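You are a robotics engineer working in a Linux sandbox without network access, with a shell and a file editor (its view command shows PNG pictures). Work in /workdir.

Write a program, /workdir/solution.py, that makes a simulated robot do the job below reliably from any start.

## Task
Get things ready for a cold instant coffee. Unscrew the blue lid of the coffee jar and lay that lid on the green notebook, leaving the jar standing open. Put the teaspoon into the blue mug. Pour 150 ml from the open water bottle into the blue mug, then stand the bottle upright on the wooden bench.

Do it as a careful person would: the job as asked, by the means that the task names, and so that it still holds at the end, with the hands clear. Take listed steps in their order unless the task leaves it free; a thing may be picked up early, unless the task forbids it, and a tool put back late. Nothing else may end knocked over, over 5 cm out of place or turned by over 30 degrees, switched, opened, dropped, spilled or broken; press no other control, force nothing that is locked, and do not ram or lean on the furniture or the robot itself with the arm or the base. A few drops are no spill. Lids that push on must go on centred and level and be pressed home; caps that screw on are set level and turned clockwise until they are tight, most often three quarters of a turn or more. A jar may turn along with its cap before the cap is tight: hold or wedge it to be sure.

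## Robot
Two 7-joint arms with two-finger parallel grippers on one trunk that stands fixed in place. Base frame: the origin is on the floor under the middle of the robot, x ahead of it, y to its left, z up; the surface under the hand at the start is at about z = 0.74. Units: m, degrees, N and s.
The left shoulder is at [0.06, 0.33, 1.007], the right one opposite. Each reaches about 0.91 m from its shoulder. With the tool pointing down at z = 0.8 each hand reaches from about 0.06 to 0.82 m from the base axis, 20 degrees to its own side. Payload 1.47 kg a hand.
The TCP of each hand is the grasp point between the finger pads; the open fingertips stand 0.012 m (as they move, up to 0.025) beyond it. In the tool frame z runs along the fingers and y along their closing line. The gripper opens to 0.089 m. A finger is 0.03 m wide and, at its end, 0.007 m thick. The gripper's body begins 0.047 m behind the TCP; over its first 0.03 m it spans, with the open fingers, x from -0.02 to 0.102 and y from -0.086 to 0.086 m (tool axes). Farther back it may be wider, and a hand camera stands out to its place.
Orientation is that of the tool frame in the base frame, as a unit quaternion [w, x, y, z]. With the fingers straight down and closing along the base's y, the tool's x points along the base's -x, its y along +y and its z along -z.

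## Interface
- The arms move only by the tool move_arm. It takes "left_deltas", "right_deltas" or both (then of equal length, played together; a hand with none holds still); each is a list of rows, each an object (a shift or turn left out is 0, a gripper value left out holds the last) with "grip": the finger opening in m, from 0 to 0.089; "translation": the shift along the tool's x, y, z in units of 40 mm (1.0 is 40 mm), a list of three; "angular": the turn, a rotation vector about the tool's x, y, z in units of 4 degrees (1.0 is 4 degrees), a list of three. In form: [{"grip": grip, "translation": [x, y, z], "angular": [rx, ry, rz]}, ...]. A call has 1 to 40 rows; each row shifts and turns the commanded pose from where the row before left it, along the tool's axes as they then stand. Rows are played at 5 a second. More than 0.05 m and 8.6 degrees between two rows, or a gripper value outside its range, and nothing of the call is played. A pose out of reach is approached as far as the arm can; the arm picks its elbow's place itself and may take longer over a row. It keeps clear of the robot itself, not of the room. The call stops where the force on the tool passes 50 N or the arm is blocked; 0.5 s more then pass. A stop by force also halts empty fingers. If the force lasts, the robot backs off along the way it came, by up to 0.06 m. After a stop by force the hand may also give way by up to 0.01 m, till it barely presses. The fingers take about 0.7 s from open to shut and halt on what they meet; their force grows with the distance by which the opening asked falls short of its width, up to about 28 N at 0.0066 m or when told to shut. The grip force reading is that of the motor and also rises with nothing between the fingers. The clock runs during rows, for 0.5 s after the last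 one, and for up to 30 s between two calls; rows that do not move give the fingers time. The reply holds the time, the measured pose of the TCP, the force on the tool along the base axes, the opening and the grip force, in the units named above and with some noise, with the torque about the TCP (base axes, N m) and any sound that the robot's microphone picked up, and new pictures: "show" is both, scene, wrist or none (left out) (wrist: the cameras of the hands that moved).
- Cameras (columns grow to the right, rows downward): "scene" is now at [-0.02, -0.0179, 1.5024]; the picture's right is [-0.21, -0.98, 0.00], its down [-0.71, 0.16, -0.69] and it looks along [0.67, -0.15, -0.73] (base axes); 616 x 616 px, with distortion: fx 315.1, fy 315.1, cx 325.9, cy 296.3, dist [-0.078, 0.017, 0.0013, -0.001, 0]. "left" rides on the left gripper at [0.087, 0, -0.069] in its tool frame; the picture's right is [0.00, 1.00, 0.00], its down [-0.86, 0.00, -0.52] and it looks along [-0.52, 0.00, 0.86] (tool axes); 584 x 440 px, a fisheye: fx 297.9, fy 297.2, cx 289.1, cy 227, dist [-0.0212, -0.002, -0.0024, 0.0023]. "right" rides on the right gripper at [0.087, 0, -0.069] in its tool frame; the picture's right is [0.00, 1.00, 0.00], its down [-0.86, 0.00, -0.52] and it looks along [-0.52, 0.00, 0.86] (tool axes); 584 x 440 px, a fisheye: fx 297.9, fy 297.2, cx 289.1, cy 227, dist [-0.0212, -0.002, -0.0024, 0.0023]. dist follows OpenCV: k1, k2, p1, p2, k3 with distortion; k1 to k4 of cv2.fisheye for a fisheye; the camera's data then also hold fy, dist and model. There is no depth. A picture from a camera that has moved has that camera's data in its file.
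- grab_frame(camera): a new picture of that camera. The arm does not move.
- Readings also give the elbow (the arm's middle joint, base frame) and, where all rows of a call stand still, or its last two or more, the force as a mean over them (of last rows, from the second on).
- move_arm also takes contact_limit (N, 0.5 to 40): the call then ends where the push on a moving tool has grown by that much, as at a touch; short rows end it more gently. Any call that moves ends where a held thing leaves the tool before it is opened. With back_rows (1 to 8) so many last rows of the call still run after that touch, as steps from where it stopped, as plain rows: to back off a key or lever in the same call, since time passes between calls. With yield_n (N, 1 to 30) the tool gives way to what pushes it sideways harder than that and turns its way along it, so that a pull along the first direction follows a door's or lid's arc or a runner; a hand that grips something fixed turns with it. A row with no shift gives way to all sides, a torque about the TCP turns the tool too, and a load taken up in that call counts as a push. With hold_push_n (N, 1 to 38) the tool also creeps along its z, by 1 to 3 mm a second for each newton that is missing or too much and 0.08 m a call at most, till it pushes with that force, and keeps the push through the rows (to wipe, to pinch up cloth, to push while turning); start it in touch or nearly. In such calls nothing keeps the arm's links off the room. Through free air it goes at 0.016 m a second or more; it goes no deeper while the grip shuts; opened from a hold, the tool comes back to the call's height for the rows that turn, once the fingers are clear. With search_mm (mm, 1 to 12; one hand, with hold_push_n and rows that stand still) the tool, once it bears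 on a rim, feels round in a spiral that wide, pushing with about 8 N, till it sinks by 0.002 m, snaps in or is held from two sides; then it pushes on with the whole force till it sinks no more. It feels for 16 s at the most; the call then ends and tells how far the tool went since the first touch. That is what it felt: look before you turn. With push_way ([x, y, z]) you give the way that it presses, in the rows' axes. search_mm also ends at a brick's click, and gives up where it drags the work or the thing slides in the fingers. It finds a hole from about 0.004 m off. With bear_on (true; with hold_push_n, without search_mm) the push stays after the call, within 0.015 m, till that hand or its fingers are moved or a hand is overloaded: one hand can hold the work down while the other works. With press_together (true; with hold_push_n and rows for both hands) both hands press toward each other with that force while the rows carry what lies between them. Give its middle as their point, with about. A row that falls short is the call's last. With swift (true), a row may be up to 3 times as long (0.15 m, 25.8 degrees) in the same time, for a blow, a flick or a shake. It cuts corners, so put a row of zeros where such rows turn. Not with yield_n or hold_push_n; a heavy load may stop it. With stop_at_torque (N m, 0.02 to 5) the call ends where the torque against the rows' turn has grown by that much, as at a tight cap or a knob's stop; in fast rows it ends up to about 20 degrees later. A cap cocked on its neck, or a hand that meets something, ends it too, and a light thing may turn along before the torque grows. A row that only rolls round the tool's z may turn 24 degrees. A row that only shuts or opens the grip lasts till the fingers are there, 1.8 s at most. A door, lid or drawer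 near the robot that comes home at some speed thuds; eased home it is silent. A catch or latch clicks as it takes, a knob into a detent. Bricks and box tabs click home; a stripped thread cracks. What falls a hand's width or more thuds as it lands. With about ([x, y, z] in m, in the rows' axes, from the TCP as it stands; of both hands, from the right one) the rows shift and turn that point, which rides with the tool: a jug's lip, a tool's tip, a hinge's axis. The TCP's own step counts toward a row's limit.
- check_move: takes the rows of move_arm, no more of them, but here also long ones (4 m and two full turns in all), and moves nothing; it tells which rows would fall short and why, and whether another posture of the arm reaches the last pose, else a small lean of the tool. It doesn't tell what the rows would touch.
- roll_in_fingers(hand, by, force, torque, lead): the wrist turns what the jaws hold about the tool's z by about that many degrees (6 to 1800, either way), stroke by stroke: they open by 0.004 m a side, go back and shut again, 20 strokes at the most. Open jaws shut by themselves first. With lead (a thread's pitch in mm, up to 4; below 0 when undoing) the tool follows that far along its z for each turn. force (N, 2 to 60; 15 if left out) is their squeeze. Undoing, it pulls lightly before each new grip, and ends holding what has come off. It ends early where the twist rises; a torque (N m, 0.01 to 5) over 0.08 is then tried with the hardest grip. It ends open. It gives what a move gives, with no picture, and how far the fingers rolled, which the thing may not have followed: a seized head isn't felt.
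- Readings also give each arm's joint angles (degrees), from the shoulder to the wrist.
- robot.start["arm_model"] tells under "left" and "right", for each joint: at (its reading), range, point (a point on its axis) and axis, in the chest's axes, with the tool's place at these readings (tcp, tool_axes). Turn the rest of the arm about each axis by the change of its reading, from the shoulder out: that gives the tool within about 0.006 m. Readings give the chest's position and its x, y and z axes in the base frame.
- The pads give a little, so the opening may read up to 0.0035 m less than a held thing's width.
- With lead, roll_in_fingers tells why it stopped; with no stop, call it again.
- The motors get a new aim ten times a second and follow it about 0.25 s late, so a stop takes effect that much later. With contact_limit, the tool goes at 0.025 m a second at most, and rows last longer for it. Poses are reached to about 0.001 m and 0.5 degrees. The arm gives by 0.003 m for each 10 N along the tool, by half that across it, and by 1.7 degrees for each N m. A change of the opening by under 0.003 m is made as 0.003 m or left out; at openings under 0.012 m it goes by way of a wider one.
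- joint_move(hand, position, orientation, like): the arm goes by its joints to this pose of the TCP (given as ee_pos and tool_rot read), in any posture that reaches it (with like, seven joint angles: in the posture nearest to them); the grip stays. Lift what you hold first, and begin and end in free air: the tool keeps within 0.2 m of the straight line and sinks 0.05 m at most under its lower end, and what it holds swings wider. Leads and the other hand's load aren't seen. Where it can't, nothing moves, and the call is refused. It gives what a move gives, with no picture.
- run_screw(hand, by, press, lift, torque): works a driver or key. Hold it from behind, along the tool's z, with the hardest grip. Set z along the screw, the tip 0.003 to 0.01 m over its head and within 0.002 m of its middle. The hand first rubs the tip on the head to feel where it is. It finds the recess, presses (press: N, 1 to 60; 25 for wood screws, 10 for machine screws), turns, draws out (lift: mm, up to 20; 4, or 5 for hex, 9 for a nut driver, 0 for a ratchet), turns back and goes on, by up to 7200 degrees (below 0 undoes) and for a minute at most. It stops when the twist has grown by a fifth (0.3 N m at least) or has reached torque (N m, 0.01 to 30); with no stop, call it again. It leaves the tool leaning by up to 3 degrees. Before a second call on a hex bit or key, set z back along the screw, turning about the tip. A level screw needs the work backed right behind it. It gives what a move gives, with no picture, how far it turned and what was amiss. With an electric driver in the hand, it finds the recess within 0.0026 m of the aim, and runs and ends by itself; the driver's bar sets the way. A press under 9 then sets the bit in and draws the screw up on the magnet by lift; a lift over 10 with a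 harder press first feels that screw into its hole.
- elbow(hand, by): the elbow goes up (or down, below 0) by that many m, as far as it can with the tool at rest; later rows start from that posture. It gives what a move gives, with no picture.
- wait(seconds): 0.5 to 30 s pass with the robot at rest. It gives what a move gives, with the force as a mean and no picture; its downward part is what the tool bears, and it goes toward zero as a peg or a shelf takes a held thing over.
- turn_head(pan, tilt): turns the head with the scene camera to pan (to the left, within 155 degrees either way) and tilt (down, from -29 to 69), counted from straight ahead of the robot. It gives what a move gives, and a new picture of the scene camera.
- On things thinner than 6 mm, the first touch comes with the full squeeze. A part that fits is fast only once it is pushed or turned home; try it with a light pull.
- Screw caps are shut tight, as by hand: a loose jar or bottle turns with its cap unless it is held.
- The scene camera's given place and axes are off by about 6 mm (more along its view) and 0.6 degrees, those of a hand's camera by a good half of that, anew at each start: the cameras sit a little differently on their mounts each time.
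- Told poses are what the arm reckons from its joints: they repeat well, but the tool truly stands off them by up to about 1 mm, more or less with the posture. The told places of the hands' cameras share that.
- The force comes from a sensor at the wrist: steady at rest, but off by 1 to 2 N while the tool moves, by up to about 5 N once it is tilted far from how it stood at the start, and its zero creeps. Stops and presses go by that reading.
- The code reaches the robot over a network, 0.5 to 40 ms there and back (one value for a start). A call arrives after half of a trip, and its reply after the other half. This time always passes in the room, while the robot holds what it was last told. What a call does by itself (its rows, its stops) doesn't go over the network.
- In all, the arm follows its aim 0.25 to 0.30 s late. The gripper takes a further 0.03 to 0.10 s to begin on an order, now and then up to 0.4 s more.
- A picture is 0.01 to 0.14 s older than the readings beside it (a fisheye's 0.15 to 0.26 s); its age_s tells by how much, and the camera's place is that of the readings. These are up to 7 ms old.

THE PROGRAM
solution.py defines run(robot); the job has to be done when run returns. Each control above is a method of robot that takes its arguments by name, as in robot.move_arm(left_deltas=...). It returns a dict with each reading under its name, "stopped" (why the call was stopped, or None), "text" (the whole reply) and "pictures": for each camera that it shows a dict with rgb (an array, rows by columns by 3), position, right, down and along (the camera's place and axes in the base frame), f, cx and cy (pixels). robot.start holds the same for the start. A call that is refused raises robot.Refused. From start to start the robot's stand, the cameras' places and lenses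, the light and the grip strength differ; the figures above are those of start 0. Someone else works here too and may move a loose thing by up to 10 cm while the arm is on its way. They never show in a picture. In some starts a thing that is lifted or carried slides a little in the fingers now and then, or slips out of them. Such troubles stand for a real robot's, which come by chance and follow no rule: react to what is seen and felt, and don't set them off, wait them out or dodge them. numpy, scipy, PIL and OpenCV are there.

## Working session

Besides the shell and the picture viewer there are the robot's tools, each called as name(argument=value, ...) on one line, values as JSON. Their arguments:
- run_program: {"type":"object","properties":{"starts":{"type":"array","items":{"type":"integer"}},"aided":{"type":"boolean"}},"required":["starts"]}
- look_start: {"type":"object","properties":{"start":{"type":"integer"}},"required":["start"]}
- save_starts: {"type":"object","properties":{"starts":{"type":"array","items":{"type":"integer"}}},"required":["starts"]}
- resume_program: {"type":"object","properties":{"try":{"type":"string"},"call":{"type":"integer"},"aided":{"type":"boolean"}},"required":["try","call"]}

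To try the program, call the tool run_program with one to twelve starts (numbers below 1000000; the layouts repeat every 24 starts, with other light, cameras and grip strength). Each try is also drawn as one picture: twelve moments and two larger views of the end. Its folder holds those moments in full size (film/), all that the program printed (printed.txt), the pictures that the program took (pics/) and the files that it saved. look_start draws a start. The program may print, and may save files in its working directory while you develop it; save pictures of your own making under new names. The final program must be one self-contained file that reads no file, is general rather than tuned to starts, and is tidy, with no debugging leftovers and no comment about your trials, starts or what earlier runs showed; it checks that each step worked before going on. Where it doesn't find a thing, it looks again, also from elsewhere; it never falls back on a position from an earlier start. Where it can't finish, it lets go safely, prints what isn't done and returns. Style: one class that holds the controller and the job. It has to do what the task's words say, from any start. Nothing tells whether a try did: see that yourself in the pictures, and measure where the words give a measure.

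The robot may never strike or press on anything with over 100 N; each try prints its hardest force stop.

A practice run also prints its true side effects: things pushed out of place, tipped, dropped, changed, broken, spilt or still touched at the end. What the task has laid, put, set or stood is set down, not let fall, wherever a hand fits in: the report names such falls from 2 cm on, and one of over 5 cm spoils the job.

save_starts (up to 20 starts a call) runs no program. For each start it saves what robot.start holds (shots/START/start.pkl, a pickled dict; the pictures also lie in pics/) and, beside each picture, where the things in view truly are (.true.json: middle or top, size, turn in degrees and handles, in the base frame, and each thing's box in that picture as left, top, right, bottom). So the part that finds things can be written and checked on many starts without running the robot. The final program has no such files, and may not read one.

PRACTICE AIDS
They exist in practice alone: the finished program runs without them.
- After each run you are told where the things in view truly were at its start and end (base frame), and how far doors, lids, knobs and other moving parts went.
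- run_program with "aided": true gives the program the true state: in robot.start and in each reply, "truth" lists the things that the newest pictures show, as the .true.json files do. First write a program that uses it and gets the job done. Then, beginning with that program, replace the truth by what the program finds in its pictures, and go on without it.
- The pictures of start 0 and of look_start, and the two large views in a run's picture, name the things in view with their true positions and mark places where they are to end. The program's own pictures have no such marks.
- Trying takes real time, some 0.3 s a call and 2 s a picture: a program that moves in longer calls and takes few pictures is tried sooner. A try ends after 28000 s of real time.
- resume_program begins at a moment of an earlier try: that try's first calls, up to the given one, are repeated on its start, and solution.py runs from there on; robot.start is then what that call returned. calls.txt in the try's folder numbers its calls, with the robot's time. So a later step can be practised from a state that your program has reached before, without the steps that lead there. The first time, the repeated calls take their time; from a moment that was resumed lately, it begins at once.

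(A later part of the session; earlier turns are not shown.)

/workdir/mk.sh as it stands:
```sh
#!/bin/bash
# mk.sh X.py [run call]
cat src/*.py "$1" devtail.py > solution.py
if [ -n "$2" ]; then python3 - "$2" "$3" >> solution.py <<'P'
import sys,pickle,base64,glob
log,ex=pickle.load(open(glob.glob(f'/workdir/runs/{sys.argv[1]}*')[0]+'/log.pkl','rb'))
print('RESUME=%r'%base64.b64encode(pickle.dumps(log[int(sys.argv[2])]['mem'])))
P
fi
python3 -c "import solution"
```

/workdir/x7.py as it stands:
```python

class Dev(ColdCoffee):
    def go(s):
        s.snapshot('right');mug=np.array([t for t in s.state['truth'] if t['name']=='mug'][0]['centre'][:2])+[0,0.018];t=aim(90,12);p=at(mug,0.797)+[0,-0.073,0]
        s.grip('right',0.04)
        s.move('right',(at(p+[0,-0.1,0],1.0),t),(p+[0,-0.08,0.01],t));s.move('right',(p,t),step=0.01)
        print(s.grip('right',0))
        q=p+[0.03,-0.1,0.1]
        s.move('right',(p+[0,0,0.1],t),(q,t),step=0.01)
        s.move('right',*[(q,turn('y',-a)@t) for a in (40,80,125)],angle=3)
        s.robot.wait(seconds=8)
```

run_program(starts=[60,61,62,63,64,65,66,67,68,69,70,71])

```text
start 60: the program ran to its end; ended at 624 s after 270 calls; force stops 0; side effects: none; picture: runs/029_start60/film.png
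truly, at the start (base frame, m): coffee jar middle [0.34, -0.03, 0.821], turned -90.0 degrees; teaspoon middle [0.33, 0.15, 0.747], turned -90.0 degrees; mug middle [0.35, -0.218, 0.787], turned -90.0 degrees; water bottle middle [0.54, -0.05, 0.846], turned -90.0 degrees; work bench top [0.735, 0.17, 0.74], turned -90.0 degrees; lid middle [0.34, -0.03, 0.893], turned -90.0 degrees; half-built keyboard middle [0.525, 0.24, 0.75], turned -87.0 degrees; letter keycap middle [0.521, 0.311, 0.768], turned -90.0 degrees; letter keycap middle [0.52, 0.33, 0.768], turned -90.0 degrees; letter keycap middle [0.54, 0.317, 0.768], turned -90.0 degrees; letter keycap middle [0.519, 0.349, 0.768], turned -90.0 degrees; letter keycap middle [0.539, 0.336, 0.768], turned -90.0 degrees; letter keycap middle [0.538, 0.355, 0.768], turned -90.0 degrees; notebook middle [0.58, -0.23, 0.747], turned -90.0 degrees
truly, at the end (base frame, m): coffee jar middle [0.34, -0.029, 0.821], turned -85.0 degrees; teaspoon middle [0.359, -0.211, 0.806], turned 174.0 degrees; mug middle [0.35, -0.218, 0.787], turned -90.0 degrees; water bottle middle [0.54, -0.054, 0.846], turned -85.0 degrees; work bench top [0.735, 0.17, 0.74], turned -90.0 degrees; letter keycap middle [0.521, 0.311, 0.768], turned -90.0 degrees; letter keycap middle [0.52, 0.33, 0.768], turned -90.0 degrees; letter keycap middle [0.519, 0.349, 0.768], turned -90.0 degrees; letter keycap middle [0.54, 0.317, 0.768], turned -90.0 degrees; letter keycap middle [0.539, 0.336, 0.768], turned -90.0 degrees; letter keycap middle [0.538, 0.355, 0.768], turned -90.0 degrees; half-built keyboard middle [0.525, 0.24, 0.75], turned -87.0 degrees; lid middle [0.578, -0.232, 0.767], turned -78.0 degrees; notebook middle [0.58, -0.23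, 0.747], turned -90.0 degrees; stubby screwdriver middle [0.495, 0.46, 0.756], turned -55.0 degrees; letter keycap middle [0.634, 0.293, 0.749], turned -78.0 degrees
truly, parts that move: alt key socket slides from 0 (shut) to 0 (open) mm: -0 at the start, -0 to -0 on the way, -0 at the end; fn key socket slides from 0 (shut) to 0 (open) mm: -0 at the start, -0 to -0 on the way, -0 at the end; ctrl key socket slides from 0 (shut) to 0 (open) mm: -0 at the start, -0 to -0 on the way, -0 at the end; comma key socket slides from 0 (shut) to 0 (open) mm: -0 at the start, -0 to -0 on the way, -0 at the end; dot key socket slides from 0 (shut) to 0 (open) mm: -0 at the start, -0 to -0 on the way, -0 at the end; slash key socket slides from 0 (shut) to 0 (open) mm: -0 at the start, -0 to -0 on the way, -0 at the end; left key socket slides from 0 (shut) to 0 (open) mm: -0 at the start, -0 to -0 on the way, -0 at the end; shift key socket slides from 0 (shut) to 0 (open) mm: -0 at the start, -0 to -0 on the way, -0 at the end
Trying again: the spoon has slipped out of the fingers.
Done; the mug holds about 152 ml.

start 61: the program ran to its end; ended at 615 s after 256 calls; force stops 0; side effects: none; picture: runs/029_start61/film.png
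truly, at the start (base frame, m): coffee jar middle [0.34, 0.07, 0.821], turned -90.0 degrees; teaspoon middle [0.33, 0.25, 0.747], turned -90.0 degrees; mug middle [0.35, -0.118, 0.787], turned -90.0 degrees; water bottle middle [0.54, 0.05, 0.846], turned -90.0 degrees; work bench top [0.735, 0.27, 0.74], turned -90.0 degrees; lid middle [0.34, 0.07, 0.893], turned -90.0 degrees; notebook middle [0.58, -0.13, 0.747], turned -90.0 degrees
truly, at the end (base frame, m): coffee jar middle [0.341, 0.071, 0.821], turned -85.0 degrees; teaspoon middle [0.365, -0.095, 0.808], turned -165.0 degrees; mug middle [0.35, -0.118, 0.787], turned -90.0 degrees; water bottle middle [0.54, 0.05, 0.846], turned -90.0 degrees; work bench top [0.735, 0.27, 0.74], turned -90.0 degrees; half-built keyboard middle [0.525, 0.34, 0.75], turned -87.0 degrees; letter keycap middle [0.521, 0.411, 0.768], turned -90.0 degrees; letter keycap middle [0.52, 0.43, 0.768], turned -90.0 degrees; letter keycap middle [0.54, 0.417, 0.768], turned -90.0 degrees; lid middle [0.579, -0.134, 0.767], turned -79.0 degrees; letter keycap middle [0.519, 0.449, 0.768], turned -90.0 degrees; letter keycap middle [0.539, 0.436, 0.768], turned -90.0 degrees; letter keycap middle [0.538, 0.455, 0.768], turned -90.0 degrees; notebook middle [0.58, -0.13, 0.747], turned -90.0 degrees; red key switch middle [0.642, 0.285, 0.749], turned -96.0 degrees; red key switch middle [0.638, 0.319, 0.749], turned -118.0 degrees
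truly, parts that move: right key socket slides from 0 (shut) to 0 (open) mm: -0 at the start, -0 to -0 on the way, -0 at the end; down key socket slides from 0 (shut) to 0 (open) mm: -0 at the start, -0 to -0 on the way, -0 at the end; left key socket slides from 0 (shut) to 0 (open) mm: -0 at the start, -0 to -0 on the way, -0 at the end; ctrl key socket slides from 0 (shut) to 0 (open) mm: -0 at the start, -0 to -0 on the way, -0 at the end; end key socket slides from 0 (shut) to 0 (open) mm: -0 at the start, -0 to -0 on the way, -0 at the end; up key socket slides from 0 (shut) to 0 (open) mm: -0 at the start, -0 to -0 on the way, -0 at the end; shift key socket slides from 0 (shut) to 0 (open) mm: -0 at the start, -0 to -0 on the way, -0 at the end; fn key socket slides from 0 (shut) to 0 (open) mm: -0 at the start, -0 to -0 on the way, -0 at the end
Trying again: the spoon is not where it was.
Done; the mug holds about 146 ml.

start 62: the program ran to its end; ended at 534 s after 217 calls; force stops 0; side effects: none; picture: runs/029_start62/film.png
truly, at the start (base frame, m): coffee jar middle [0.34, 0.02, 0.821], turned -90.0 degrees; teaspoon middle [0.33, 0.2, 0.747], turned -90.0 degrees; mug middle [0.35, -0.168, 0.787], turned -90.0 degrees; water bottle middle [0.54, 0.0, 0.846], turned -90.0 degrees; work bench top [0.735, 0.22, 0.74], turned -90.0 degrees; lid middle [0.34, 0.02, 0.893], turned -90.0 degrees; fn key socket middle [0.491, 0.222, 0.747], slid to -0.0 (shut 0.0, open 0.0); alt key socket middle [0.49, 0.24, 0.747], slid to -0.0 (shut 0.0, open 0.0); half-built keyboard middle [0.525, 0.29, 0.75], turned -87.0 degrees; letter keycap middle [0.521, 0.361, 0.768], turned -90.0 degrees; letter keycap middle [0.54, 0.367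, 0.768], turned -90.0 degrees; letter keycap middle [0.52, 0.38, 0.768], turned -90.0 degrees; letter keycap middle [0.539, 0.386, 0.768], turned -90.0 degrees; letter keycap middle [0.519, 0.399, 0.768], turned -90.0 degrees; letter keycap middle [0.538, 0.405, 0.768], turned -90.0 degrees; red key switch middle [0.642, 0.235, 0.749], turned -96.0 degrees
truly, at the end (base frame, m): coffee jar middle [0.339, 0.021, 0.821], turned -85.0 degrees; teaspoon middle [0.377, -0.141, 0.814], turned -160.0 degrees; mug middle [0.35, -0.168, 0.787], turned -90.0 degrees; water bottle middle [0.539, 0.001, 0.846], turned -104.0 degrees; work bench top [0.735, 0.22, 0.74], turned -90.0 degrees; letter keycap middle [0.521, 0.361, 0.768], turned -90.0 degrees; letter keycap middle [0.52, 0.38, 0.768], turned -90.0 degrees; half-built keyboard middle [0.525, 0.29, 0.75], turned -87.0 degrees; letter keycap middle [0.54, 0.367, 0.768], turned -90.0 degrees; letter keycap middle [0.519, 0.399, 0.768], turned -90.0 degrees; letter keycap middle [0.539, 0.386, 0.768], turned -90.0 degrees; lid middle [0.578, -0.183, 0.767], turned -81.0 degrees; letter keycap middle [0.538, 0.405, 0.768], turned -90.0 degrees; notebook middle [0.58, -0.18, 0.747], turned -90.0 degrees; red key switch middle [0.638, 0.269, 0.749], turned -118.0 degrees; red key switch middle [0.642, 0.235, 0.749], turned -96.0 degrees
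truly, parts that move: fn key socket slides from 0 (shut) to 0 (open) mm: -0 at the start, -0 to -0 on the way, -0 at the end; alt key socket slides from 0 (shut) to 0 (open) mm: -0 at the start, -0 to -0 on the way, -0 at the end; ctrl key socket slides from 0 (shut) to 0 (open) mm: -0 at the start, -0 to -0 on the way, -0 at the end; left key socket slides from 0 (shut) to 0 (open) mm: -0 at the start, -0 to -0 on the way, -0 at the end; down key socket slides from 0 (shut) to 0 (open) mm: -0 at the start, -0 to -0 on the way, -0 at the end; shift key socket slides from 0 (shut) to 0 (open) mm: -0 at the start, -0 to -0 on the way, -0 at the end; slash key socket slides from 0 (shut) to 0 (open) mm: -0 at the start, -0 to -0 on the way, -0 at the end; right key socket slides from 0 (shut) to 0 (open) mm: -0 at the start, -0 to -0 on the way, -0 at the end
Done; the mug holds about 155 ml.

start 63: the program ran to its end; ended at 637 s after 262 calls; force stops 0; side effects: none; picture: runs/029_start63/film.png
truly, at the start (base frame, m): coffee jar middle [0.34, 0.07, 0.821], turned -90.0 degrees; teaspoon middle [0.33, 0.25, 0.747], turned -90.0 degrees; mug middle [0.35, -0.118, 0.787], turned -90.0 degrees; water bottle middle [0.54, 0.05, 0.846], turned -90.0 degrees; work bench top [0.735, 0.27, 0.74], turned -90.0 degrees; lid middle [0.34, 0.07, 0.893], turned -90.0 degrees; notebook middle [0.58, -0.13, 0.747], turned -90.0 degrees
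truly, at the end (base frame, m): coffee jar middle [0.34, 0.07, 0.821], turned -86.0 degrees; teaspoon middle [0.369, -0.098, 0.809], turned -155.0 degrees; mug middle [0.35, -0.118, 0.787], turned -90.0 degrees; water bottle middle [0.539, 0.05, 0.846], turned -89.0 degrees; work bench top [0.735, 0.27, 0.74], turned -90.0 degrees; half-built keyboard middle [0.525, 0.34, 0.75], turned -87.0 degrees; letter keycap middle [0.521, 0.411, 0.768], turned -90.0 degrees; letter keycap middle [0.52, 0.43, 0.768], turned -90.0 degrees; letter keycap middle [0.54, 0.417, 0.768], turned -90.0 degrees; lid middle [0.576, -0.132, 0.767], turned -80.0 degrees; letter keycap middle [0.519, 0.449, 0.768], turned -90.0 degrees; letter keycap middle [0.539, 0.436, 0.768], turned -90.0 degrees; letter keycap middle [0.538, 0.455, 0.768], turned -90.0 degrees; notebook middle [0.58, -0.13, 0.747], turned -90.0 degrees; red key switch middle [0.642, 0.285, 0.749], turned -96.0 degrees; red key switch middle [0.638, 0.319, 0.749], turned -118.0 degrees
truly, parts that move: right key socket slides from 0 (shut) to 0 (open) mm: -0 at the start, -0 to -0 on the way, -0 at the end; down key socket slides from 0 (shut) to 0 (open) mm: -0 at the start, -0 to -0 on the way, -0 at the end; left key socket slides from 0 (shut) to 0 (open) mm: -0 at the start, -0 to -0 on the way, -0 at the end; ctrl key socket slides from 0 (shut) to 0 (open) mm: -0 at the start, -0 to -0 on the way, -0 at the end; end key socket slides from 0 (shut) to 0 (open) mm: -0 at the start, -0 to -0 on the way, -0 at the end; up key socket slides from 0 (shut) to 0 (open) mm: -0 at the start, -0 to -0 on the way, -0 at the end; fn key socket slides from 0 (shut) to 0 (open) mm: -0 at the start, -0 to -0 on the way, -0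 at the end; page down key socket slides from 0 (shut) to 0 (open) mm: -0 at the start, -0 to -0 on the way, -0 at the end
Trying again: the spoon is not where it was.
Done; the mug holds about 154 ml.

start 64: the program ran to its end; ended at 532 s after 215 calls; force stops 0; side effects: none; picture: runs/029_start64/film.png
truly, at the start (base frame, m): coffee jar middle [0.34, 0.02, 0.821], turned -90.0 degrees; teaspoon middle [0.33, 0.2, 0.747], turned -90.0 degrees; mug middle [0.35, -0.168, 0.787], turned -90.0 degrees; water bottle middle [0.54, 0.0, 0.846], turned -90.0 degrees; work bench top [0.735, 0.22, 0.74], turned -90.0 degrees; lid middle [0.34, 0.02, 0.893], turned -90.0 degrees; half-built keyboard middle [0.525, 0.29, 0.75], turned -87.0 degrees; letter keycap middle [0.521, 0.361, 0.768], turned -90.0 degrees; letter keycap middle [0.54, 0.367, 0.768], turned -90.0 degrees; letter keycap middle [0.52, 0.38, 0.768], turned -90.0 degrees; letter keycap middle [0.539, 0.386, 0.768], turned -90.0 degrees; letter keycap middle [0.519, 0.399, 0.768], turned -90.0 degrees; letter keycap middle [0.538, 0.405, 0.768], turned -90.0 degrees; red key switch middle [0.642, 0.235, 0.749], turned -96.0 degrees; red key switch middle [0.648, 0.203, 0.749], turned -85.0 degrees; red key switch middle [0.638, 0.269, 0.749], turned -118.0 degrees
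truly, at the end (base frame, m): coffee jar middle [0.339, 0.02, 0.821], turned -85.0 degrees; teaspoon middle [0.366, -0.146, 0.808], turned -161.0 degrees; mug middle [0.35, -0.168, 0.787], turned -90.0 degrees; water bottle middle [0.541, 0.0, 0.846], turned -90.0 degrees; work bench top [0.735, 0.22, 0.74], turned -90.0 degrees; letter keycap middle [0.521, 0.361, 0.768], turned -90.0 degrees; letter keycap middle [0.52, 0.38, 0.768], turned -90.0 degrees; half-built keyboard middle [0.525, 0.29, 0.75], turned -87.0 degrees; letter keycap middle [0.54, 0.367, 0.768], turned -90.0 degrees; letter keycap middle [0.519, 0.399, 0.768], turned -90.0 degrees; letter keycap middle [0.539, 0.386, 0.768], turned -90.0 degrees; lid middle [0.577, -0.185, 0.767], turned -80.0 degrees; letter keycap middle [0.538, 0.405, 0.768], turned -90.0 degrees; notebook middle [0.58, -0.18, 0.747], turned -90.0 degrees; red key switch middle [0.638, 0.269, 0.749], turned -118.0 degrees; red key switch middle [0.642, 0.235, 0.749], turned -96.0 degrees
truly, parts that move: ctrl key socket slides from 0 (shut) to 0 (open) mm: -0 at the start, -0 to -0 on the way, -0 at the end; fn key socket slides from 0 (shut) to 0 (open) mm: -0 at the start, -0 to -0 on the way, -0 at the end; left key socket slides from 0 (shut) to 0 (open) mm: -0 at the start, -0 to -0 on the way, -0 at the end; alt key socket slides from 0 (shut) to 0 (open) mm: -0 at the start, -0 to -0 on the way, -0 at the end; down key socket slides from 0 (shut) to 0 (open) mm: -0 at the start, -0 to -0 on the way, -0 at the end; shift key socket slides from 0 (shut) to 0 (open) mm: -0 at the start, -0 to -0 on the way, -0 at the end; slash key socket slides from 0 (shut) to 0 (open) mm: -0 at the start, -0 to -0 on the way,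 -0 at the end; right key socket slides from 0 (shut) to 0 (open) mm: -0 at the start, -0 to -0 on the way, -0 at the end
Done; the mug holds about 147 ml.

start 65: the program ran to its end; ended at 632 s after 265 calls; force stops 0; side effects: none; picture: runs/029_start65/film.png
truly, at the start (base frame, m): coffee jar middle [0.34, 0.07, 0.821], turned -90.0 degrees; teaspoon middle [0.33, 0.25, 0.747], turned -90.0 degrees; mug middle [0.35, -0.118, 0.787], turned -90.0 degrees; water bottle middle [0.54, 0.05, 0.846], turned -90.0 degrees; work bench top [0.735, 0.27, 0.74], turned -90.0 degrees; lid middle [0.34, 0.07, 0.893], turned -90.0 degrees; notebook middle [0.58, -0.13, 0.747], turned -90.0 degrees
truly, at the end (base frame, m): coffee jar middle [0.339, 0.07, 0.821], turned -85.0 degrees; teaspoon middle [0.372, -0.091, 0.811], turned -161.0 degrees; mug middle [0.35, -0.118, 0.787], turned -90.0 degrees; water bottle middle [0.54, 0.05, 0.846], turned -77.0 degrees; work bench top [0.735, 0.27, 0.74], turned -90.0 degrees; half-built keyboard middle [0.525, 0.34, 0.75], turned -87.0 degrees; letter keycap middle [0.521, 0.411, 0.768], turned -90.0 degrees; letter keycap middle [0.52, 0.43, 0.768], turned -90.0 degrees; letter keycap middle [0.54, 0.417, 0.768], turned -90.0 degrees; lid middle [0.579, -0.132, 0.767], turned -78.0 degrees; letter keycap middle [0.519, 0.449, 0.768], turned -90.0 degrees; letter keycap middle [0.539, 0.436, 0.768], turned -90.0 degrees; letter keycap middle [0.538, 0.455, 0.768], turned -90.0 degrees; notebook middle [0.58, -0.13, 0.747], turned -90.0 degrees; red key switch middle [0.642, 0.285, 0.749], turned -96.0 degrees; red key switch middle [0.638, 0.319, 0.749], turned -118.0 degrees
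truly, parts that move: right key socket slides from 0 (shut) to 0 (open) mm: -0 at the start, -0 to -0 on the way, -0 at the end; down key socket slides from 0 (shut) to 0 (open) mm: -0 at the start, -0 to -0 on the way, -0 at the end; left key socket slides from 0 (shut) to 0 (open) mm: -0 at the start, -0 to -0 on the way, -0 at the end; ctrl key socket slides from 0 (shut) to 0 (open) mm: -0 at the start, -0 to -0 on the way, -0 at the end; end key socket slides from 0 (shut) to 0 (open) mm: -0 at the start, -0 to -0 on the way, -0 at the end; up key socket slides from 0 (shut) to 0 (open) mm: -0 at the start, -0 to -0 on the way, -0 at the end; shift key socket slides from 0 (shut) to 0 (open) mm: -0 at the start, -0 to -0 on the way, -0 at the end; fn key socket slides from 0 (shut) to 0 (open) mm: -0 at the start, -0 to -0 on the way, -0 at the end
Trying again: the spoon has slipped out of the fingers.
Done; the mug holds about 148 ml.

start 66: the program ran to its end; ended at 522 s after 211 calls; force stops 0; side effects: none; picture: runs/029_start66/film.png
truly, at the start (base frame, m): coffee jar middle [0.34, 0.02, 0.821], turned -90.0 degrees; teaspoon middle [0.33, 0.2, 0.747], turned -90.0 degrees; mug middle [0.35, -0.168, 0.787], turned -90.0 degrees; water bottle middle [0.54, 0.0, 0.846], turned -90.0 degrees; work bench top [0.735, 0.22, 0.74], turned -90.0 degrees; lid middle [0.34, 0.02, 0.893], turned -90.0 degrees; notebook middle [0.58, -0.18, 0.747], turned -90.0 degrees; half-built keyboard middle [0.525, 0.29, 0.75], turned -87.0 degrees; letter keycap middle [0.521, 0.361, 0.768], turned -90.0 degrees; letter keycap middle [0.54, 0.367, 0.768], turned -90.0 degrees; letter keycap middle [0.52, 0.38, 0.768], turned -90.0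 degrees; letter keycap middle [0.539, 0.386, 0.768], turned -90.0 degrees; letter keycap middle [0.519, 0.399, 0.768], turned -90.0 degrees; letter keycap middle [0.538, 0.405, 0.768], turned -90.0 degrees; red key switch middle [0.642, 0.235, 0.749], turned -96.0 degrees; red key switch middle [0.648, 0.203, 0.749], turned -85.0 degrees
truly, at the end (base frame, m): coffee jar middle [0.34, 0.02, 0.821], turned -85.0 degrees; teaspoon middle [0.377, -0.14, 0.814], turned -161.0 degrees; mug middle [0.35, -0.167, 0.787], turned -92.0 degrees; water bottle middle [0.541, 0.001, 0.846], turned -102.0 degrees; work bench top [0.735, 0.22, 0.74], turned -90.0 degrees; letter keycap middle [0.521, 0.361, 0.768], turned -90.0 degrees; letter keycap middle [0.52, 0.38, 0.768], turned -90.0 degrees; half-built keyboard middle [0.525, 0.29, 0.75], turned -87.0 degrees; letter keycap middle [0.54, 0.367, 0.768], turned -90.0 degrees; letter keycap middle [0.519, 0.399, 0.768], turned -90.0 degrees; letter keycap middle [0.539, 0.386, 0.768], turned -90.0 degrees; lid middle [0.579, -0.183, 0.767], turned -80.0 degrees; letter keycap middle [0.538, 0.405, 0.768], turned -90.0 degrees; notebook middle [0.58, -0.18, 0.747], turned -90.0 degrees; red key switch middle [0.638, 0.269, 0.749], turned -118.0 degrees; red key switch middle [0.642, 0.235, 0.749], turned -96.0 degrees
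truly, parts that move: ctrl key socket slides from 0 (shut) to 0 (open) mm: -0 at the start, -0 to -0 on the way, -0 at the end; fn key socket slides from 0 (shut) to 0 (open) mm: -0 at the start, -0 to -0 on the way, -0 at the end; left key socket slides from 0 (shut) to 0 (open) mm: -0 at the start, -0 to -0 on the way, -0 at the end; alt key socket slides from 0 (shut) to 0 (open) mm: -0 at the start, -0 to -0 on the way, -0 at the end; down key socket slides from 0 (shut) to 0 (open) mm: -0 at the start, -0 to -0 on the way, -0 at the end; shift key socket slides from 0 (shut) to 0 (open) mm: -0 at the start, -0 to -0 on the way, -0 at the end; slash key socket slides from 0 (shut) to 0 (open) mm: -0 at the start, -0 to -0 on the way, -0 at the end; right key socket slides from 0 (shut) to 0 (open) mm: -0 at the start, -0 to -0 on the way, -0 at the end
Done; the mug holds about 147 ml.

start 67: the program ran to its end; ended at 718 s after 336 calls; force stops 0; side effects: none; picture: runs/029_start67/film.png
truly, at the start (base frame, m): coffee jar middle [0.34, 0.02, 0.821], turned -90.0 degrees; teaspoon middle [0.33, 0.2, 0.747], turned -90.0 degrees; mug middle [0.35, -0.168, 0.787], turned -90.0 degrees; water bottle middle [0.54, 0.0, 0.846], turned -90.0 degrees; work bench top [0.735, 0.22, 0.74], turned -90.0 degrees; lid middle [0.34, 0.02, 0.893], turned -90.0 degrees; notebook middle [0.58, -0.18, 0.747], turned -90.0 degrees
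truly, at the end (base frame, m): coffee jar middle [0.339, 0.021, 0.821], turned -85.0 degrees; teaspoon middle [0.366, -0.143, 0.809], turned -160.0 degrees; mug middle [0.35, -0.168, 0.787], turned -90.0 degrees; water bottle middle [0.539, -0.002, 0.846], turned -103.0 degrees; work bench top [0.735, 0.22, 0.74], turned -90.0 degrees; letter keycap middle [0.521, 0.361, 0.768], turned -90.0 degrees; letter keycap middle [0.52, 0.38, 0.768], turned -90.0 degrees; half-built keyboard middle [0.525, 0.29, 0.75], turned -87.0 degrees; letter keycap middle [0.54, 0.367, 0.768], turned -90.0 degrees; letter keycap middle [0.519, 0.399, 0.768], turned -90.0 degrees; letter keycap middle [0.539, 0.386, 0.768], turned -90.0 degrees; lid middle [0.579, -0.183, 0.767], turned -81.0 degrees; letter keycap middle [0.538, 0.405, 0.768], turned -90.0 degrees; notebook middle [0.58, -0.18, 0.747], turned -90.0 degrees; red key switch middle [0.638, 0.269, 0.749], turned -118.0 degrees; red key switch middle [0.642, 0.235, 0.749], turned -96.0 degrees
truly, parts that move: ctrl key socket slides from 0 (shut) to 0 (open) mm: -0 at the start, -0 to -0 on the way, -0 at the end; fn key socket slides from 0 (shut) to 0 (open) mm: -0 at the start, -0 to -0 on the way, -0 at the end; left key socket slides from 0 (shut) to 0 (open) mm: -0 at the start, -0 to -0 on the way, -0 at the end; alt key socket slides from 0 (shut) to 0 (open) mm: -0 at the start, -0 to -0 on the way, -0 at the end; down key socket slides from 0 (shut) to 0 (open) mm: -0 at the start, -0 to -0 on the way, -0 at the end; slash key socket slides from 0 (shut) to 0 (open) mm: -0 at the start, -0 to -0 on the way, -0 at the end; shift key socket slides from 0 (shut) to 0 (open) mm: -0 at the start, -0 to -0 on the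 way, -0 at the end; right key socket slides from 0 (shut) to 0 (open) mm: -0 at the start, -0 to -0 on the way, -0 at the end
Trying again: the lid has slipped out of the fingers.
Trying again: the lid has slipped out of the fingers.
Trying again: the lid has slipped out of the fingers.
Done; the mug holds about 153 ml.

start 68: the program ran to its end; ended at 573 s after 228 calls; force stops 0; side effects: none; picture: runs/029_start68/film.png
truly, at the start (base frame, m): coffee jar middle [0.34, 0.02, 0.821], turned -90.0 degrees; teaspoon middle [0.33, 0.2, 0.747], turned -90.0 degrees; mug middle [0.35, -0.168, 0.787], turned -90.0 degrees; water bottle middle [0.54, 0.0, 0.846], turned -90.0 degrees; work bench top [0.735, 0.22, 0.74], turned -90.0 degrees; lid middle [0.34, 0.02, 0.893], turned -90.0 degrees; notebook middle [0.58, -0.18, 0.747], turned -90.0 degrees; half-built keyboard middle [0.525, 0.29, 0.75], turned -87.0 degrees; letter keycap middle [0.521, 0.361, 0.768], turned -90.0 degrees
truly, at the end (base frame, m): coffee jar middle [0.34, 0.021, 0.821], turned -86.0 degrees; teaspoon middle [0.366, -0.145, 0.808], turned -160.0 degrees; mug middle [0.35, -0.168, 0.787], turned -90.0 degrees; water bottle middle [0.539, 0.0, 0.846], turned -105.0 degrees; work bench top [0.735, 0.22, 0.74], turned -90.0 degrees; letter keycap middle [0.521, 0.361, 0.768], turned -90.0 degrees; letter keycap middle [0.52, 0.38, 0.768], turned -90.0 degrees; half-built keyboard middle [0.525, 0.29, 0.75], turned -87.0 degrees; letter keycap middle [0.54, 0.367, 0.768], turned -90.0 degrees; letter keycap middle [0.519, 0.399, 0.768], turned -90.0 degrees; lid middle [0.575, -0.183, 0.767], turned -77.0 degrees; letter keycap middle [0.539, 0.386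, 0.768], turned -90.0 degrees; letter keycap middle [0.538, 0.405, 0.768], turned -90.0 degrees; notebook middle [0.58, -0.18, 0.747], turned -90.0 degrees; red key switch middle [0.638, 0.269, 0.749], turned -118.0 degrees; red key switch middle [0.642, 0.235, 0.749], turned -96.0 degrees
truly, parts that move: ctrl key socket slides from 0 (shut) to 0 (open) mm: -0 at the start, -0 to -0 on the way, -0 at the end; fn key socket slides from 0 (shut) to 0 (open) mm: -0 at the start, -0 to -0 on the way, -0 at the end; left key socket slides from 0 (shut) to 0 (open) mm: -0 at the start, -0 to -0 on the way, -0 at the end; alt key socket slides from 0 (shut) to 0 (open) mm: -0 at the start, -0 to -0 on the way, -0 at the end; down key socket slides from 0 (shut) to 0 (open) mm: -0 at the start, -0 to -0 on the way, -0 at the end; slash key socket slides from 0 (shut) to 0 (open) mm: -0 at the start, -0 to -0 on the way, -0 at the end; shift key socket slides from 0 (shut) to 0 (open) mm: -0 at the start, -0 to -0 on the way, -0 at the end; right key socket slides from 0 (shut) to 0 (open) mm: -0 at the start, -0 to -0 on the way, -0 at the end
Done; the mug holds about 148 ml.

start 69: the program ran to its end; ended at 738 s after 355 calls; force stops 0; side effects: none; picture: runs/029_start69/film.png
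truly, at the start (base frame, m): coffee jar middle [0.34, 0.02, 0.821], turned -90.0 degrees; teaspoon middle [0.33, 0.2, 0.747], turned -90.0 degrees; mug middle [0.35, -0.168, 0.787], turned -90.0 degrees; water bottle middle [0.54, 0.0, 0.846], turned -90.0 degrees; work bench top [0.735, 0.22, 0.74], turned -90.0 degrees; lid middle [0.34, 0.02, 0.893], turned -90.0 degrees; half-built keyboard middle [0.525, 0.29, 0.75], turned -87.0 degrees; letter keycap middle [0.521, 0.361, 0.768], turned -90.0 degrees
truly, at the end (base frame, m): coffee jar middle [0.34, 0.021, 0.821], turned -86.0 degrees; teaspoon middle [0.367, -0.146, 0.809], turned -161.0 degrees; mug middle [0.35, -0.168, 0.787], turned -90.0 degrees; water bottle middle [0.54, 0.0, 0.846], turned -104.0 degrees; work bench top [0.735, 0.22, 0.74], turned -90.0 degrees; letter keycap middle [0.521, 0.361, 0.768], turned -90.0 degrees; letter keycap middle [0.52, 0.38, 0.768], turned -90.0 degrees; half-built keyboard middle [0.525, 0.29, 0.75], turned -87.0 degrees; letter keycap middle [0.54, 0.367, 0.768], turned -90.0 degrees; letter keycap middle [0.519, 0.399, 0.768], turned -90.0 degrees; letter keycap middle [0.539, 0.386, 0.768], turned -90.0 degrees; lid middle [0.578, -0.183, 0.767], turned -79.0 degrees; letter keycap middle [0.538, 0.405, 0.768], turned -90.0 degrees; notebook middle [0.58, -0.18, 0.747], turned -90.0 degrees; red key switch middle [0.638, 0.269, 0.749], turned -118.0 degrees; red key switch middle [0.642, 0.235, 0.749], turned -96.0 degrees
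truly, parts that move: ctrl key socket slides from 0 (shut) to 0 (open) mm: -0 at the start, -0 to -0 on the way, -0 at the end; fn key socket slides from 0 (shut) to 0 (open) mm: -0 at the start, -0 to -0 on the way, -0 at the end; left key socket slides from 0 (shut) to 0 (open) mm: -0 at the start, -0 to -0 on the way, -0 at the end; alt key socket slides from 0 (shut) to 0 (open) mm: -0 at the start, -0 to -0 on the way, -0 at the end; down key socket slides from 0 (shut) to 0 (open) mm: -0 at the start, -0 to -0 on the way, -0 at the end; slash key socket slides from 0 (shut) to 0 (open) mm: -0 at the start, -0 to -0 on the way, -0 at the end; shift key socket slides from 0 (shut) to 0 (open) mm: -0 at the start, -0 to -0 on the way, -0 at the end; right key socket slides from 0 (shut) to 0 (open) mm: -0 at the start, -0 to -0 on the way, -0 at the end
Trying again: the spoon has slipped out of the fingers.
Trying again: the spoon is not where it was.
Trying again: the spoon has slipped out of the fingers.
Done; the mug holds about 154 ml.

start 70: the program ran to its end; ended at 519 s after 209 calls; force stops 0; side effects: none; picture: runs/029_start70/film.png
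truly, at the start (base frame, m): coffee jar middle [0.34, 0.02, 0.821], turned -90.0 degrees; teaspoon middle [0.33, 0.2, 0.747], turned -90.0 degrees; mug middle [0.35, -0.168, 0.787], turned -90.0 degrees; water bottle middle [0.54, 0.0, 0.846], turned -90.0 degrees; work bench top [0.735, 0.22, 0.74], turned -90.0 degrees; lid middle [0.34, 0.02, 0.893], turned -90.0 degrees; notebook middle [0.58, -0.18, 0.747], turned -90.0 degrees; letter keycap middle [0.521, 0.361, 0.768], turned -90.0 degrees; half-built keyboard middle [0.525, 0.29, 0.75], turned -87.0 degrees; letter keycap middle [0.54, 0.367, 0.768], turned -90.0 degrees; letter keycap middle [0.52, 0.38, 0.768], turned -90.0 degrees; letter keycap middle [0.539, 0.386, 0.768], turned -90.0 degrees; letter keycap middle [0.519, 0.399, 0.768], turned -90.0 degrees; letter keycap middle [0.538, 0.405, 0.768], turned -90.0 degrees
truly, at the end (base frame, m): coffee jar middle [0.34, 0.02, 0.821], turned -86.0 degrees; teaspoon middle [0.367, -0.143, 0.809], turned -160.0 degrees; mug middle [0.35, -0.168, 0.787], turned -90.0 degrees; water bottle middle [0.539, 0.002, 0.846], turned -90.0 degrees; work bench top [0.735, 0.22, 0.74], turned -90.0 degrees; letter keycap middle [0.521, 0.361, 0.768], turned -90.0 degrees; letter keycap middle [0.52, 0.38, 0.768], turned -90.0 degrees; half-built keyboard middle [0.525, 0.29, 0.75], turned -87.0 degrees; letter keycap middle [0.54, 0.367, 0.768], turned -90.0 degrees; letter keycap middle [0.519, 0.399, 0.768], turned -90.0 degrees; letter keycap middle [0.539, 0.386, 0.768], turned -90.0 degrees; lid middle [0.577, -0.182, 0.767], turned -80.0 degrees; letter keycap middle [0.538, 0.405, 0.768], turned -90.0 degrees; notebook middle [0.58, -0.18, 0.747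], turned -90.0 degrees; red key switch middle [0.638, 0.269, 0.749], turned -118.0 degrees; red key switch middle [0.642, 0.235, 0.749], turned -96.0 degrees
truly, parts that move: ctrl key socket slides from 0 (shut) to 0 (open) mm: -0 at the start, -0 to -0 on the way, -0 at the end; fn key socket slides from 0 (shut) to 0 (open) mm: -0 at the start, -0 to -0 on the way, -0 at the end; left key socket slides from 0 (shut) to 0 (open) mm: -0 at the start, -0 to -0 on the way, -0 at the end; alt key socket slides from 0 (shut) to 0 (open) mm: -0 at the start, -0 to -0 on the way, -0 at the end; down key socket slides from 0 (shut) to 0 (open) mm: -0 at the start, -0 to -0 on the way, -0 at the end; slash key socket slides from 0 (shut) to 0 (open) mm: -0 at the start, -0 to -0 on the way, -0 at the end; shift key socket slides from 0 (shut) to 0 (open) mm: -0 at the start, -0 to -0 on the way, -0 at the end; right key socket slides from 0 (shut) to 0 (open) mm: -0 at the start, -0 to -0 on the way, -0 at the end
Done; the mug holds about 147 ml.

start 71: the program ran to its end; ended at 522 s after 209 calls; force stops 0; side effects: none; picture: runs/029_start71/film.png
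truly, at the start (base frame, m): coffee jar middle [0.34, 0.02, 0.821], turned -90.0 degrees; teaspoon middle [0.33, 0.2, 0.747], turned -90.0 degrees; mug middle [0.35, -0.168, 0.787], turned -90.0 degrees; water bottle middle [0.54, 0.0, 0.846], turned -90.0 degrees; work bench top [0.735, 0.22, 0.74], turned -90.0 degrees; lid middle [0.34, 0.02, 0.893], turned -90.0 degrees; notebook middle [0.58, -0.18, 0.747], turned -90.0 degrees; half-built keyboard middle [0.525, 0.29, 0.75], turned -87.0 degrees; letter keycap middle [0.521, 0.361, 0.768], turned -90.0 degrees
truly, at the end (base frame, m): coffee jar middle [0.339, 0.02, 0.821], turned -87.0 degrees; teaspoon middle [0.365, -0.143, 0.808], turned -161.0 degrees; mug middle [0.35, -0.168, 0.787], turned -90.0 degrees; water bottle middle [0.54, -0.001, 0.846], turned -90.0 degrees; work bench top [0.735, 0.22, 0.74], turned -90.0 degrees; letter keycap middle [0.521, 0.361, 0.768], turned -90.0 degrees; letter keycap middle [0.52, 0.38, 0.768], turned -90.0 degrees; half-built keyboard middle [0.525, 0.29, 0.75], turned -87.0 degrees; letter keycap middle [0.54, 0.367, 0.768], turned -90.0 degrees; letter keycap middle [0.519, 0.399, 0.768], turned -90.0 degrees; letter keycap middle [0.539, 0.386, 0.768], turned -90.0 degrees; lid middle [0.577, -0.185, 0.767], turned -80.0 degrees; letter keycap middle [0.538, 0.405, 0.768], turned -90.0 degrees; notebook middle [0.58, -0.18, 0.747], turned -90.0 degrees; red key switch middle [0.638, 0.269, 0.749], turned -118.0 degrees; red key switch middle [0.642, 0.235, 0.749], turned -96.0 degrees
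truly, parts that move: ctrl key socket slides from 0 (shut) to 0 (open) mm: -0 at the start, -0 to -0 on the way, -0 at the end; fn key socket slides from 0 (shut) to 0 (open) mm: -0 at the start, -0 to -0 on the way, -0 at the end; left key socket slides from 0 (shut) to 0 (open) mm: -0 at the start, -0 to -0 on the way, -0 at the end; alt key socket slides from 0 (shut) to 0 (open) mm: -0 at the start, -0 to -0 on the way, -0 at the end; down key socket slides from 0 (shut) to 0 (open) mm: -0 at the start, -0 to -0 on the way, -0 at the end; shift key socket slides from 0 (shut) to 0 (open) mm: -0 at the start, -0 to -0 on the way, -0 at the end; slash key socket slides from 0 (shut) to 0 (open) mm: -0 at the start, -0 to -0 on the way, -0 at the end; right key socket slides from 0 (shut) to 0 (open) mm: -0 at the start, -0 to -0 on the way, -0 at the end
Done; the mug holds about 151 ml.
```

View /workdir/runs/029_start67/film.png

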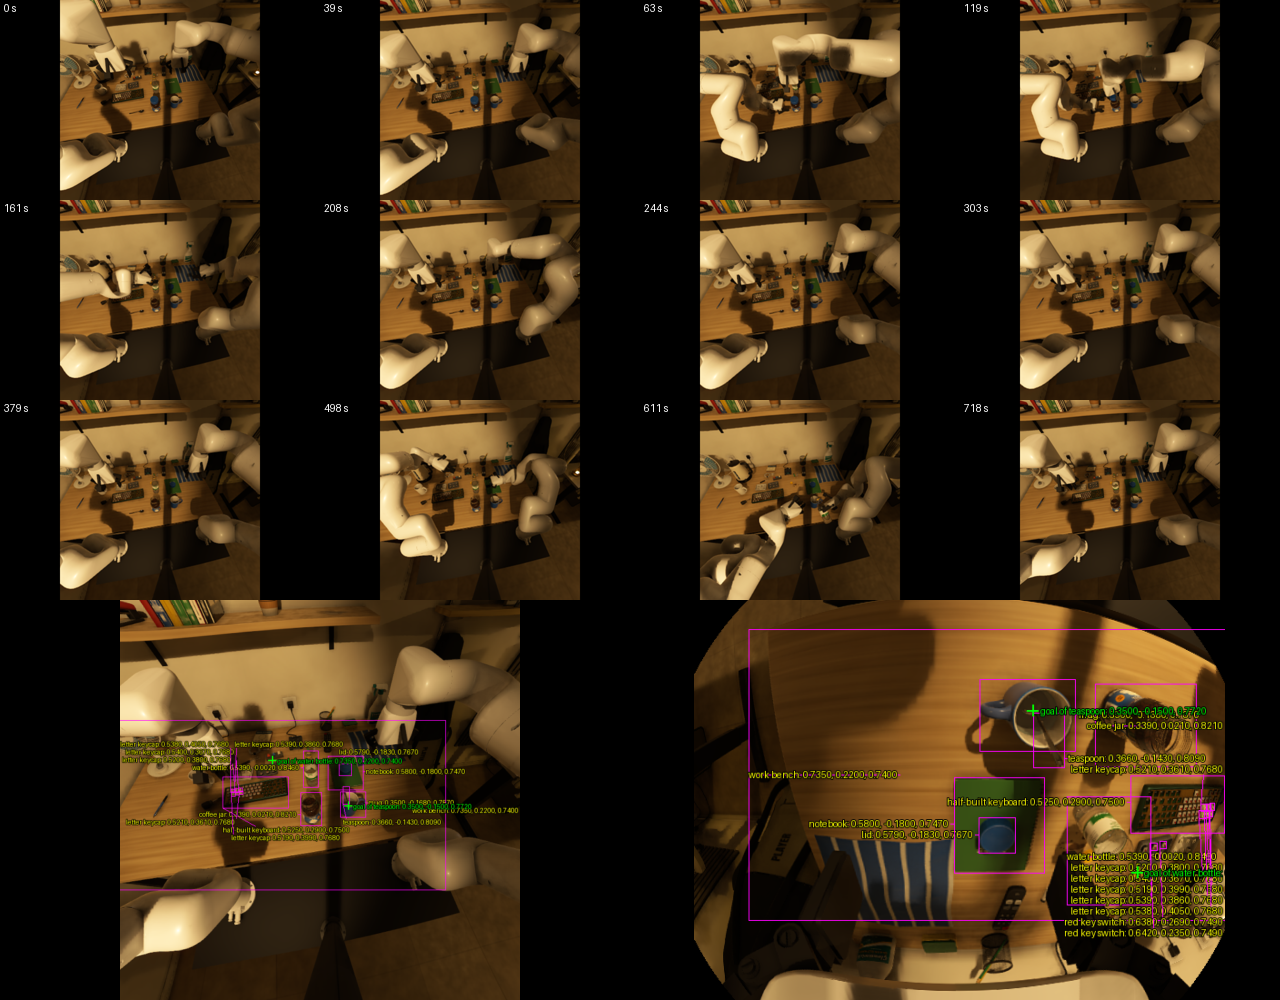

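View /workdir/runs/029_start69/film.png

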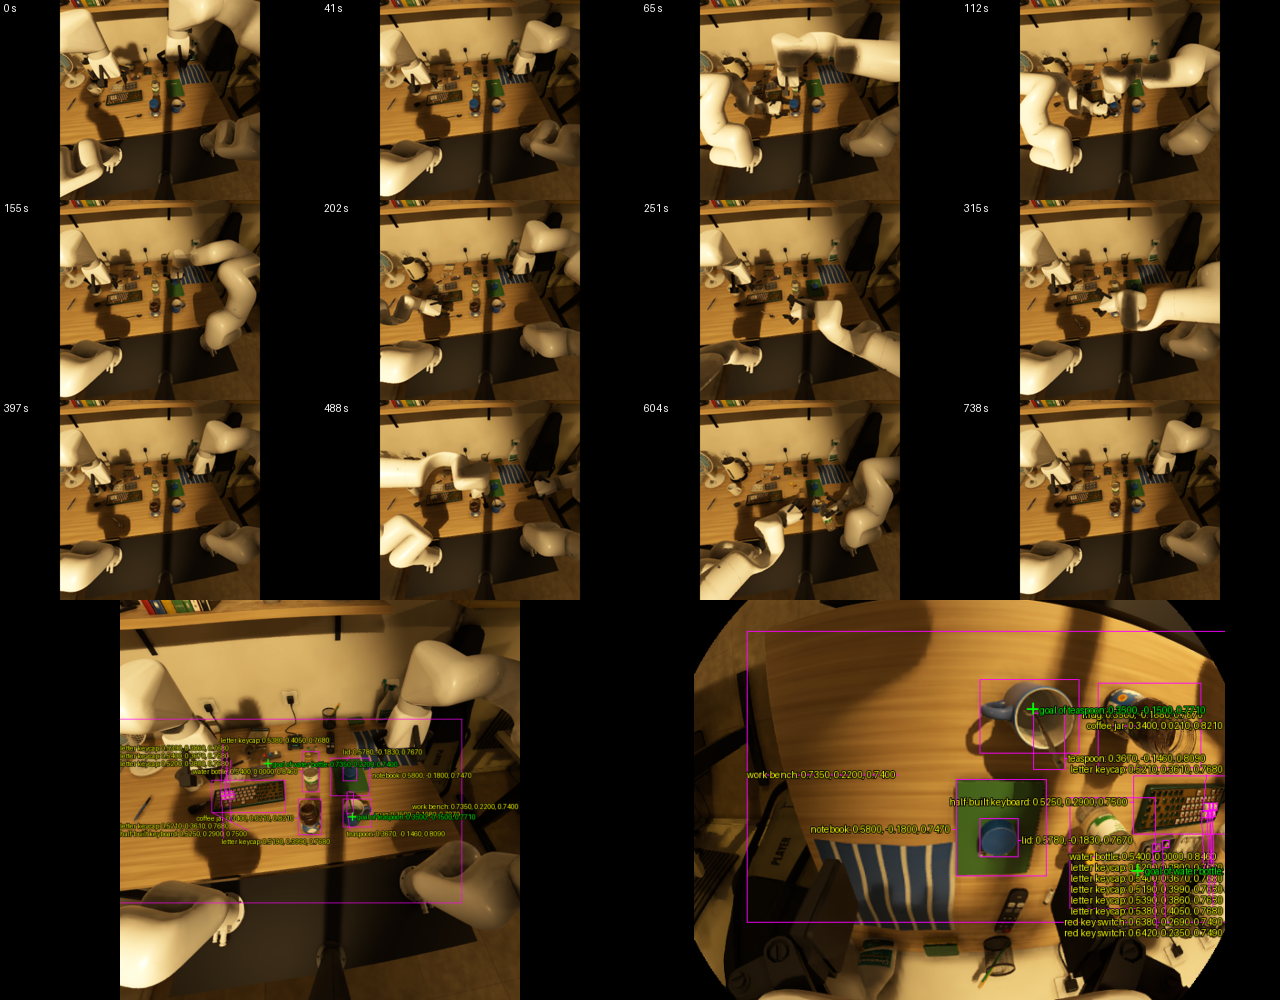

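```bash
cd /workdir; cp solution.py solution_029.py; ls runs/029_start67 runs/029_start67/film; ls runs/029_start67/pics | wc -l; head -5 runs/029_start67/calls.txt
```

```text
runs/029_start67:
calls.txt
film
film.png
pics
printed.txt
solution.py

runs/029_start67/film:
00_0s.png
01_39s.png
02_63s.png
03_119s.png
04_161s.png
05_208s.png
06_244s.png
07_303s.png
08_379s.png
09_498s.png
10_611s.png
11_718s.png
216
1 1.8 s move_arm
2 2.7 s move_arm
3 6.7 s move_arm
4 7.7 s move_arm
5 9.8 s move_arm
```

```bash
cd /workdir; ./mk.sh x7.py && echo ok
```

```text
ok
```

resume_program(try="029_start61", call=256, aided=true)

```text
start 61: the program ran to its end; ended at 652 s after 9 calls; force stops 0; side effects: blue mug tipped; spilled 147 ml or g; blue mug was pushed out of place; blue mug is still touched; something was spilt; picture: runs/030_start61/film.png
truly, at the start (base frame, m): coffee jar middle [0.34, 0.07, 0.821], turned -90.0 degrees; teaspoon middle [0.33, 0.25, 0.747], turned -90.0 degrees; mug middle [0.35, -0.118, 0.787], turned -90.0 degrees; water bottle middle [0.54, 0.05, 0.846], turned -90.0 degrees; work bench top [0.735, 0.27, 0.74], turned -90.0 degrees; lid middle [0.34, 0.07, 0.893], turned -90.0 degrees; notebook middle [0.58, -0.13, 0.747], turned -90.0 degrees
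truly, at the end (base frame, m): coffee jar middle [0.341, 0.071, 0.821], turned -85.0 degrees; teaspoon middle [0.368, -0.188, 0.868], turned -15.0 degrees; mug middle [0.391, -0.217, 0.899], turned -91.0 degrees; water bottle middle [0.54, 0.05, 0.846], turned -90.0 degrees; work bench top [0.735, 0.27, 0.74], turned -90.0 degrees; lid middle [0.579, -0.134, 0.767], turned -79.0 degrees; notebook middle [0.58, -0.13, 0.747], turned -90.0 degrees; half-built keyboard middle [0.525, 0.34, 0.75], turned -87.0 degrees; letter keycap middle [0.521, 0.411, 0.768], turned -90.0 degrees; letter keycap middle [0.52, 0.43, 0.768], turned -90.0 degrees; letter keycap middle [0.54, 0.417, 0.768], turned -90.0 degrees; letter keycap middle [0.519, 0.449, 0.768], turned -90.0 degrees; letter keycap middle [0.539, 0.436, 0.768], turned -90.0 degrees; letter keycap middle [0.538, 0.455, 0.768], turned -90.0 degrees; dish cloth middle [0.761, -0.361, 0.741], its own corners [[0.606, -0.202, 0.74], [0.603, -0.505, 0.742], [0.907, -0.513, 0.741], [0.909, -0.211, 0.743]], 100% lying open; red key switch middle [0.642, 0.285, 0.749], turned -96.0 degrees
0.0136
```

resume_program(try="029_start62", call=217, aided=true)

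```text
start 62: the program ran to its end; ended at 568 s after 9 calls; force stops 0; side effects: blue mug tipped; spilled 156 ml or g; blue mug was pushed out of place; blue mug is still touched; something was spilt; picture: runs/031_start62/film.png
truly, at the start (base frame, m): coffee jar middle [0.34, 0.02, 0.821], turned -90.0 degrees; teaspoon middle [0.33, 0.2, 0.747], turned -90.0 degrees; mug middle [0.35, -0.168, 0.787], turned -90.0 degrees; water bottle middle [0.54, 0.0, 0.846], turned -90.0 degrees; work bench top [0.735, 0.22, 0.74], turned -90.0 degrees; lid middle [0.34, 0.02, 0.893], turned -90.0 degrees; fn key socket middle [0.491, 0.222, 0.747], slid to -0.0 (shut 0.0, open 0.0); alt key socket middle [0.49, 0.24, 0.747], slid to -0.0 (shut 0.0, open 0.0); half-built keyboard middle [0.525, 0.29, 0.75], turned -87.0 degrees; letter keycap middle [0.521, 0.361, 0.768], turned -90.0 degrees; letter keycap middle [0.54, 0.367, 0.768], turned -90.0 degrees; letter keycap middle [0.52, 0.38, 0.768], turned -90.0 degrees; letter keycap middle [0.539, 0.386, 0.768], turned -90.0 degrees; letter keycap middle [0.519, 0.399, 0.768], turned -90.0 degrees; letter keycap middle [0.538, 0.405, 0.768], turned -90.0 degrees; red key switch middle [0.642, 0.235, 0.749], turned -96.0 degrees
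truly, at the end (base frame, m): coffee jar middle [0.339, 0.021, 0.821], turned -85.0 degrees; teaspoon middle [0.366, -0.248, 0.871], turned -1.0 degrees; mug middle [0.391, -0.268, 0.903], turned -91.0 degrees; water bottle middle [0.539, 0.001, 0.846], turned -104.0 degrees; work bench top [0.735, 0.22, 0.74], turned -90.0 degrees; lid middle [0.578, -0.183, 0.767], turned -81.0 degrees; notebook middle [0.58, -0.18, 0.747], turned -90.0 degrees; alt key socket middle [0.49, 0.24, 0.747], slid to -0.0 (shut 0.0, open 0.0); fn key socket middle [0.491, 0.222, 0.747], slid to -0.0 (shut 0.0, open 0.0); letter keycap middle [0.521, 0.361, 0.768], turned -90.0 degrees; letter keycap middle [0.52, 0.38, 0.768], turned -90.0 degrees; half-built keyboard middle [0.525, 0.29, 0.75], turned -87.0 degrees; letter keycap middle [0.54, 0.367, 0.768], turned -90.0 degrees; letter keycap middle [0.519, 0.399, 0.768], turned -90.0 degrees; letter keycap middle [0.539, 0.386, 0.768], turned -90.0 degrees; letter keycap middle [0.538, 0.405, 0.768], turned -90.0 degrees
truly, parts that move: fn key socket slides from 0 (shut) to 0 (open) mm: -0 at the start, -0 to -0 on the way, -0 at the end; alt key socket slides from 0 (shut) to 0 (open) mm: -0 at the start, -0 to -0 on the way, -0 at the end
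0.0137
```

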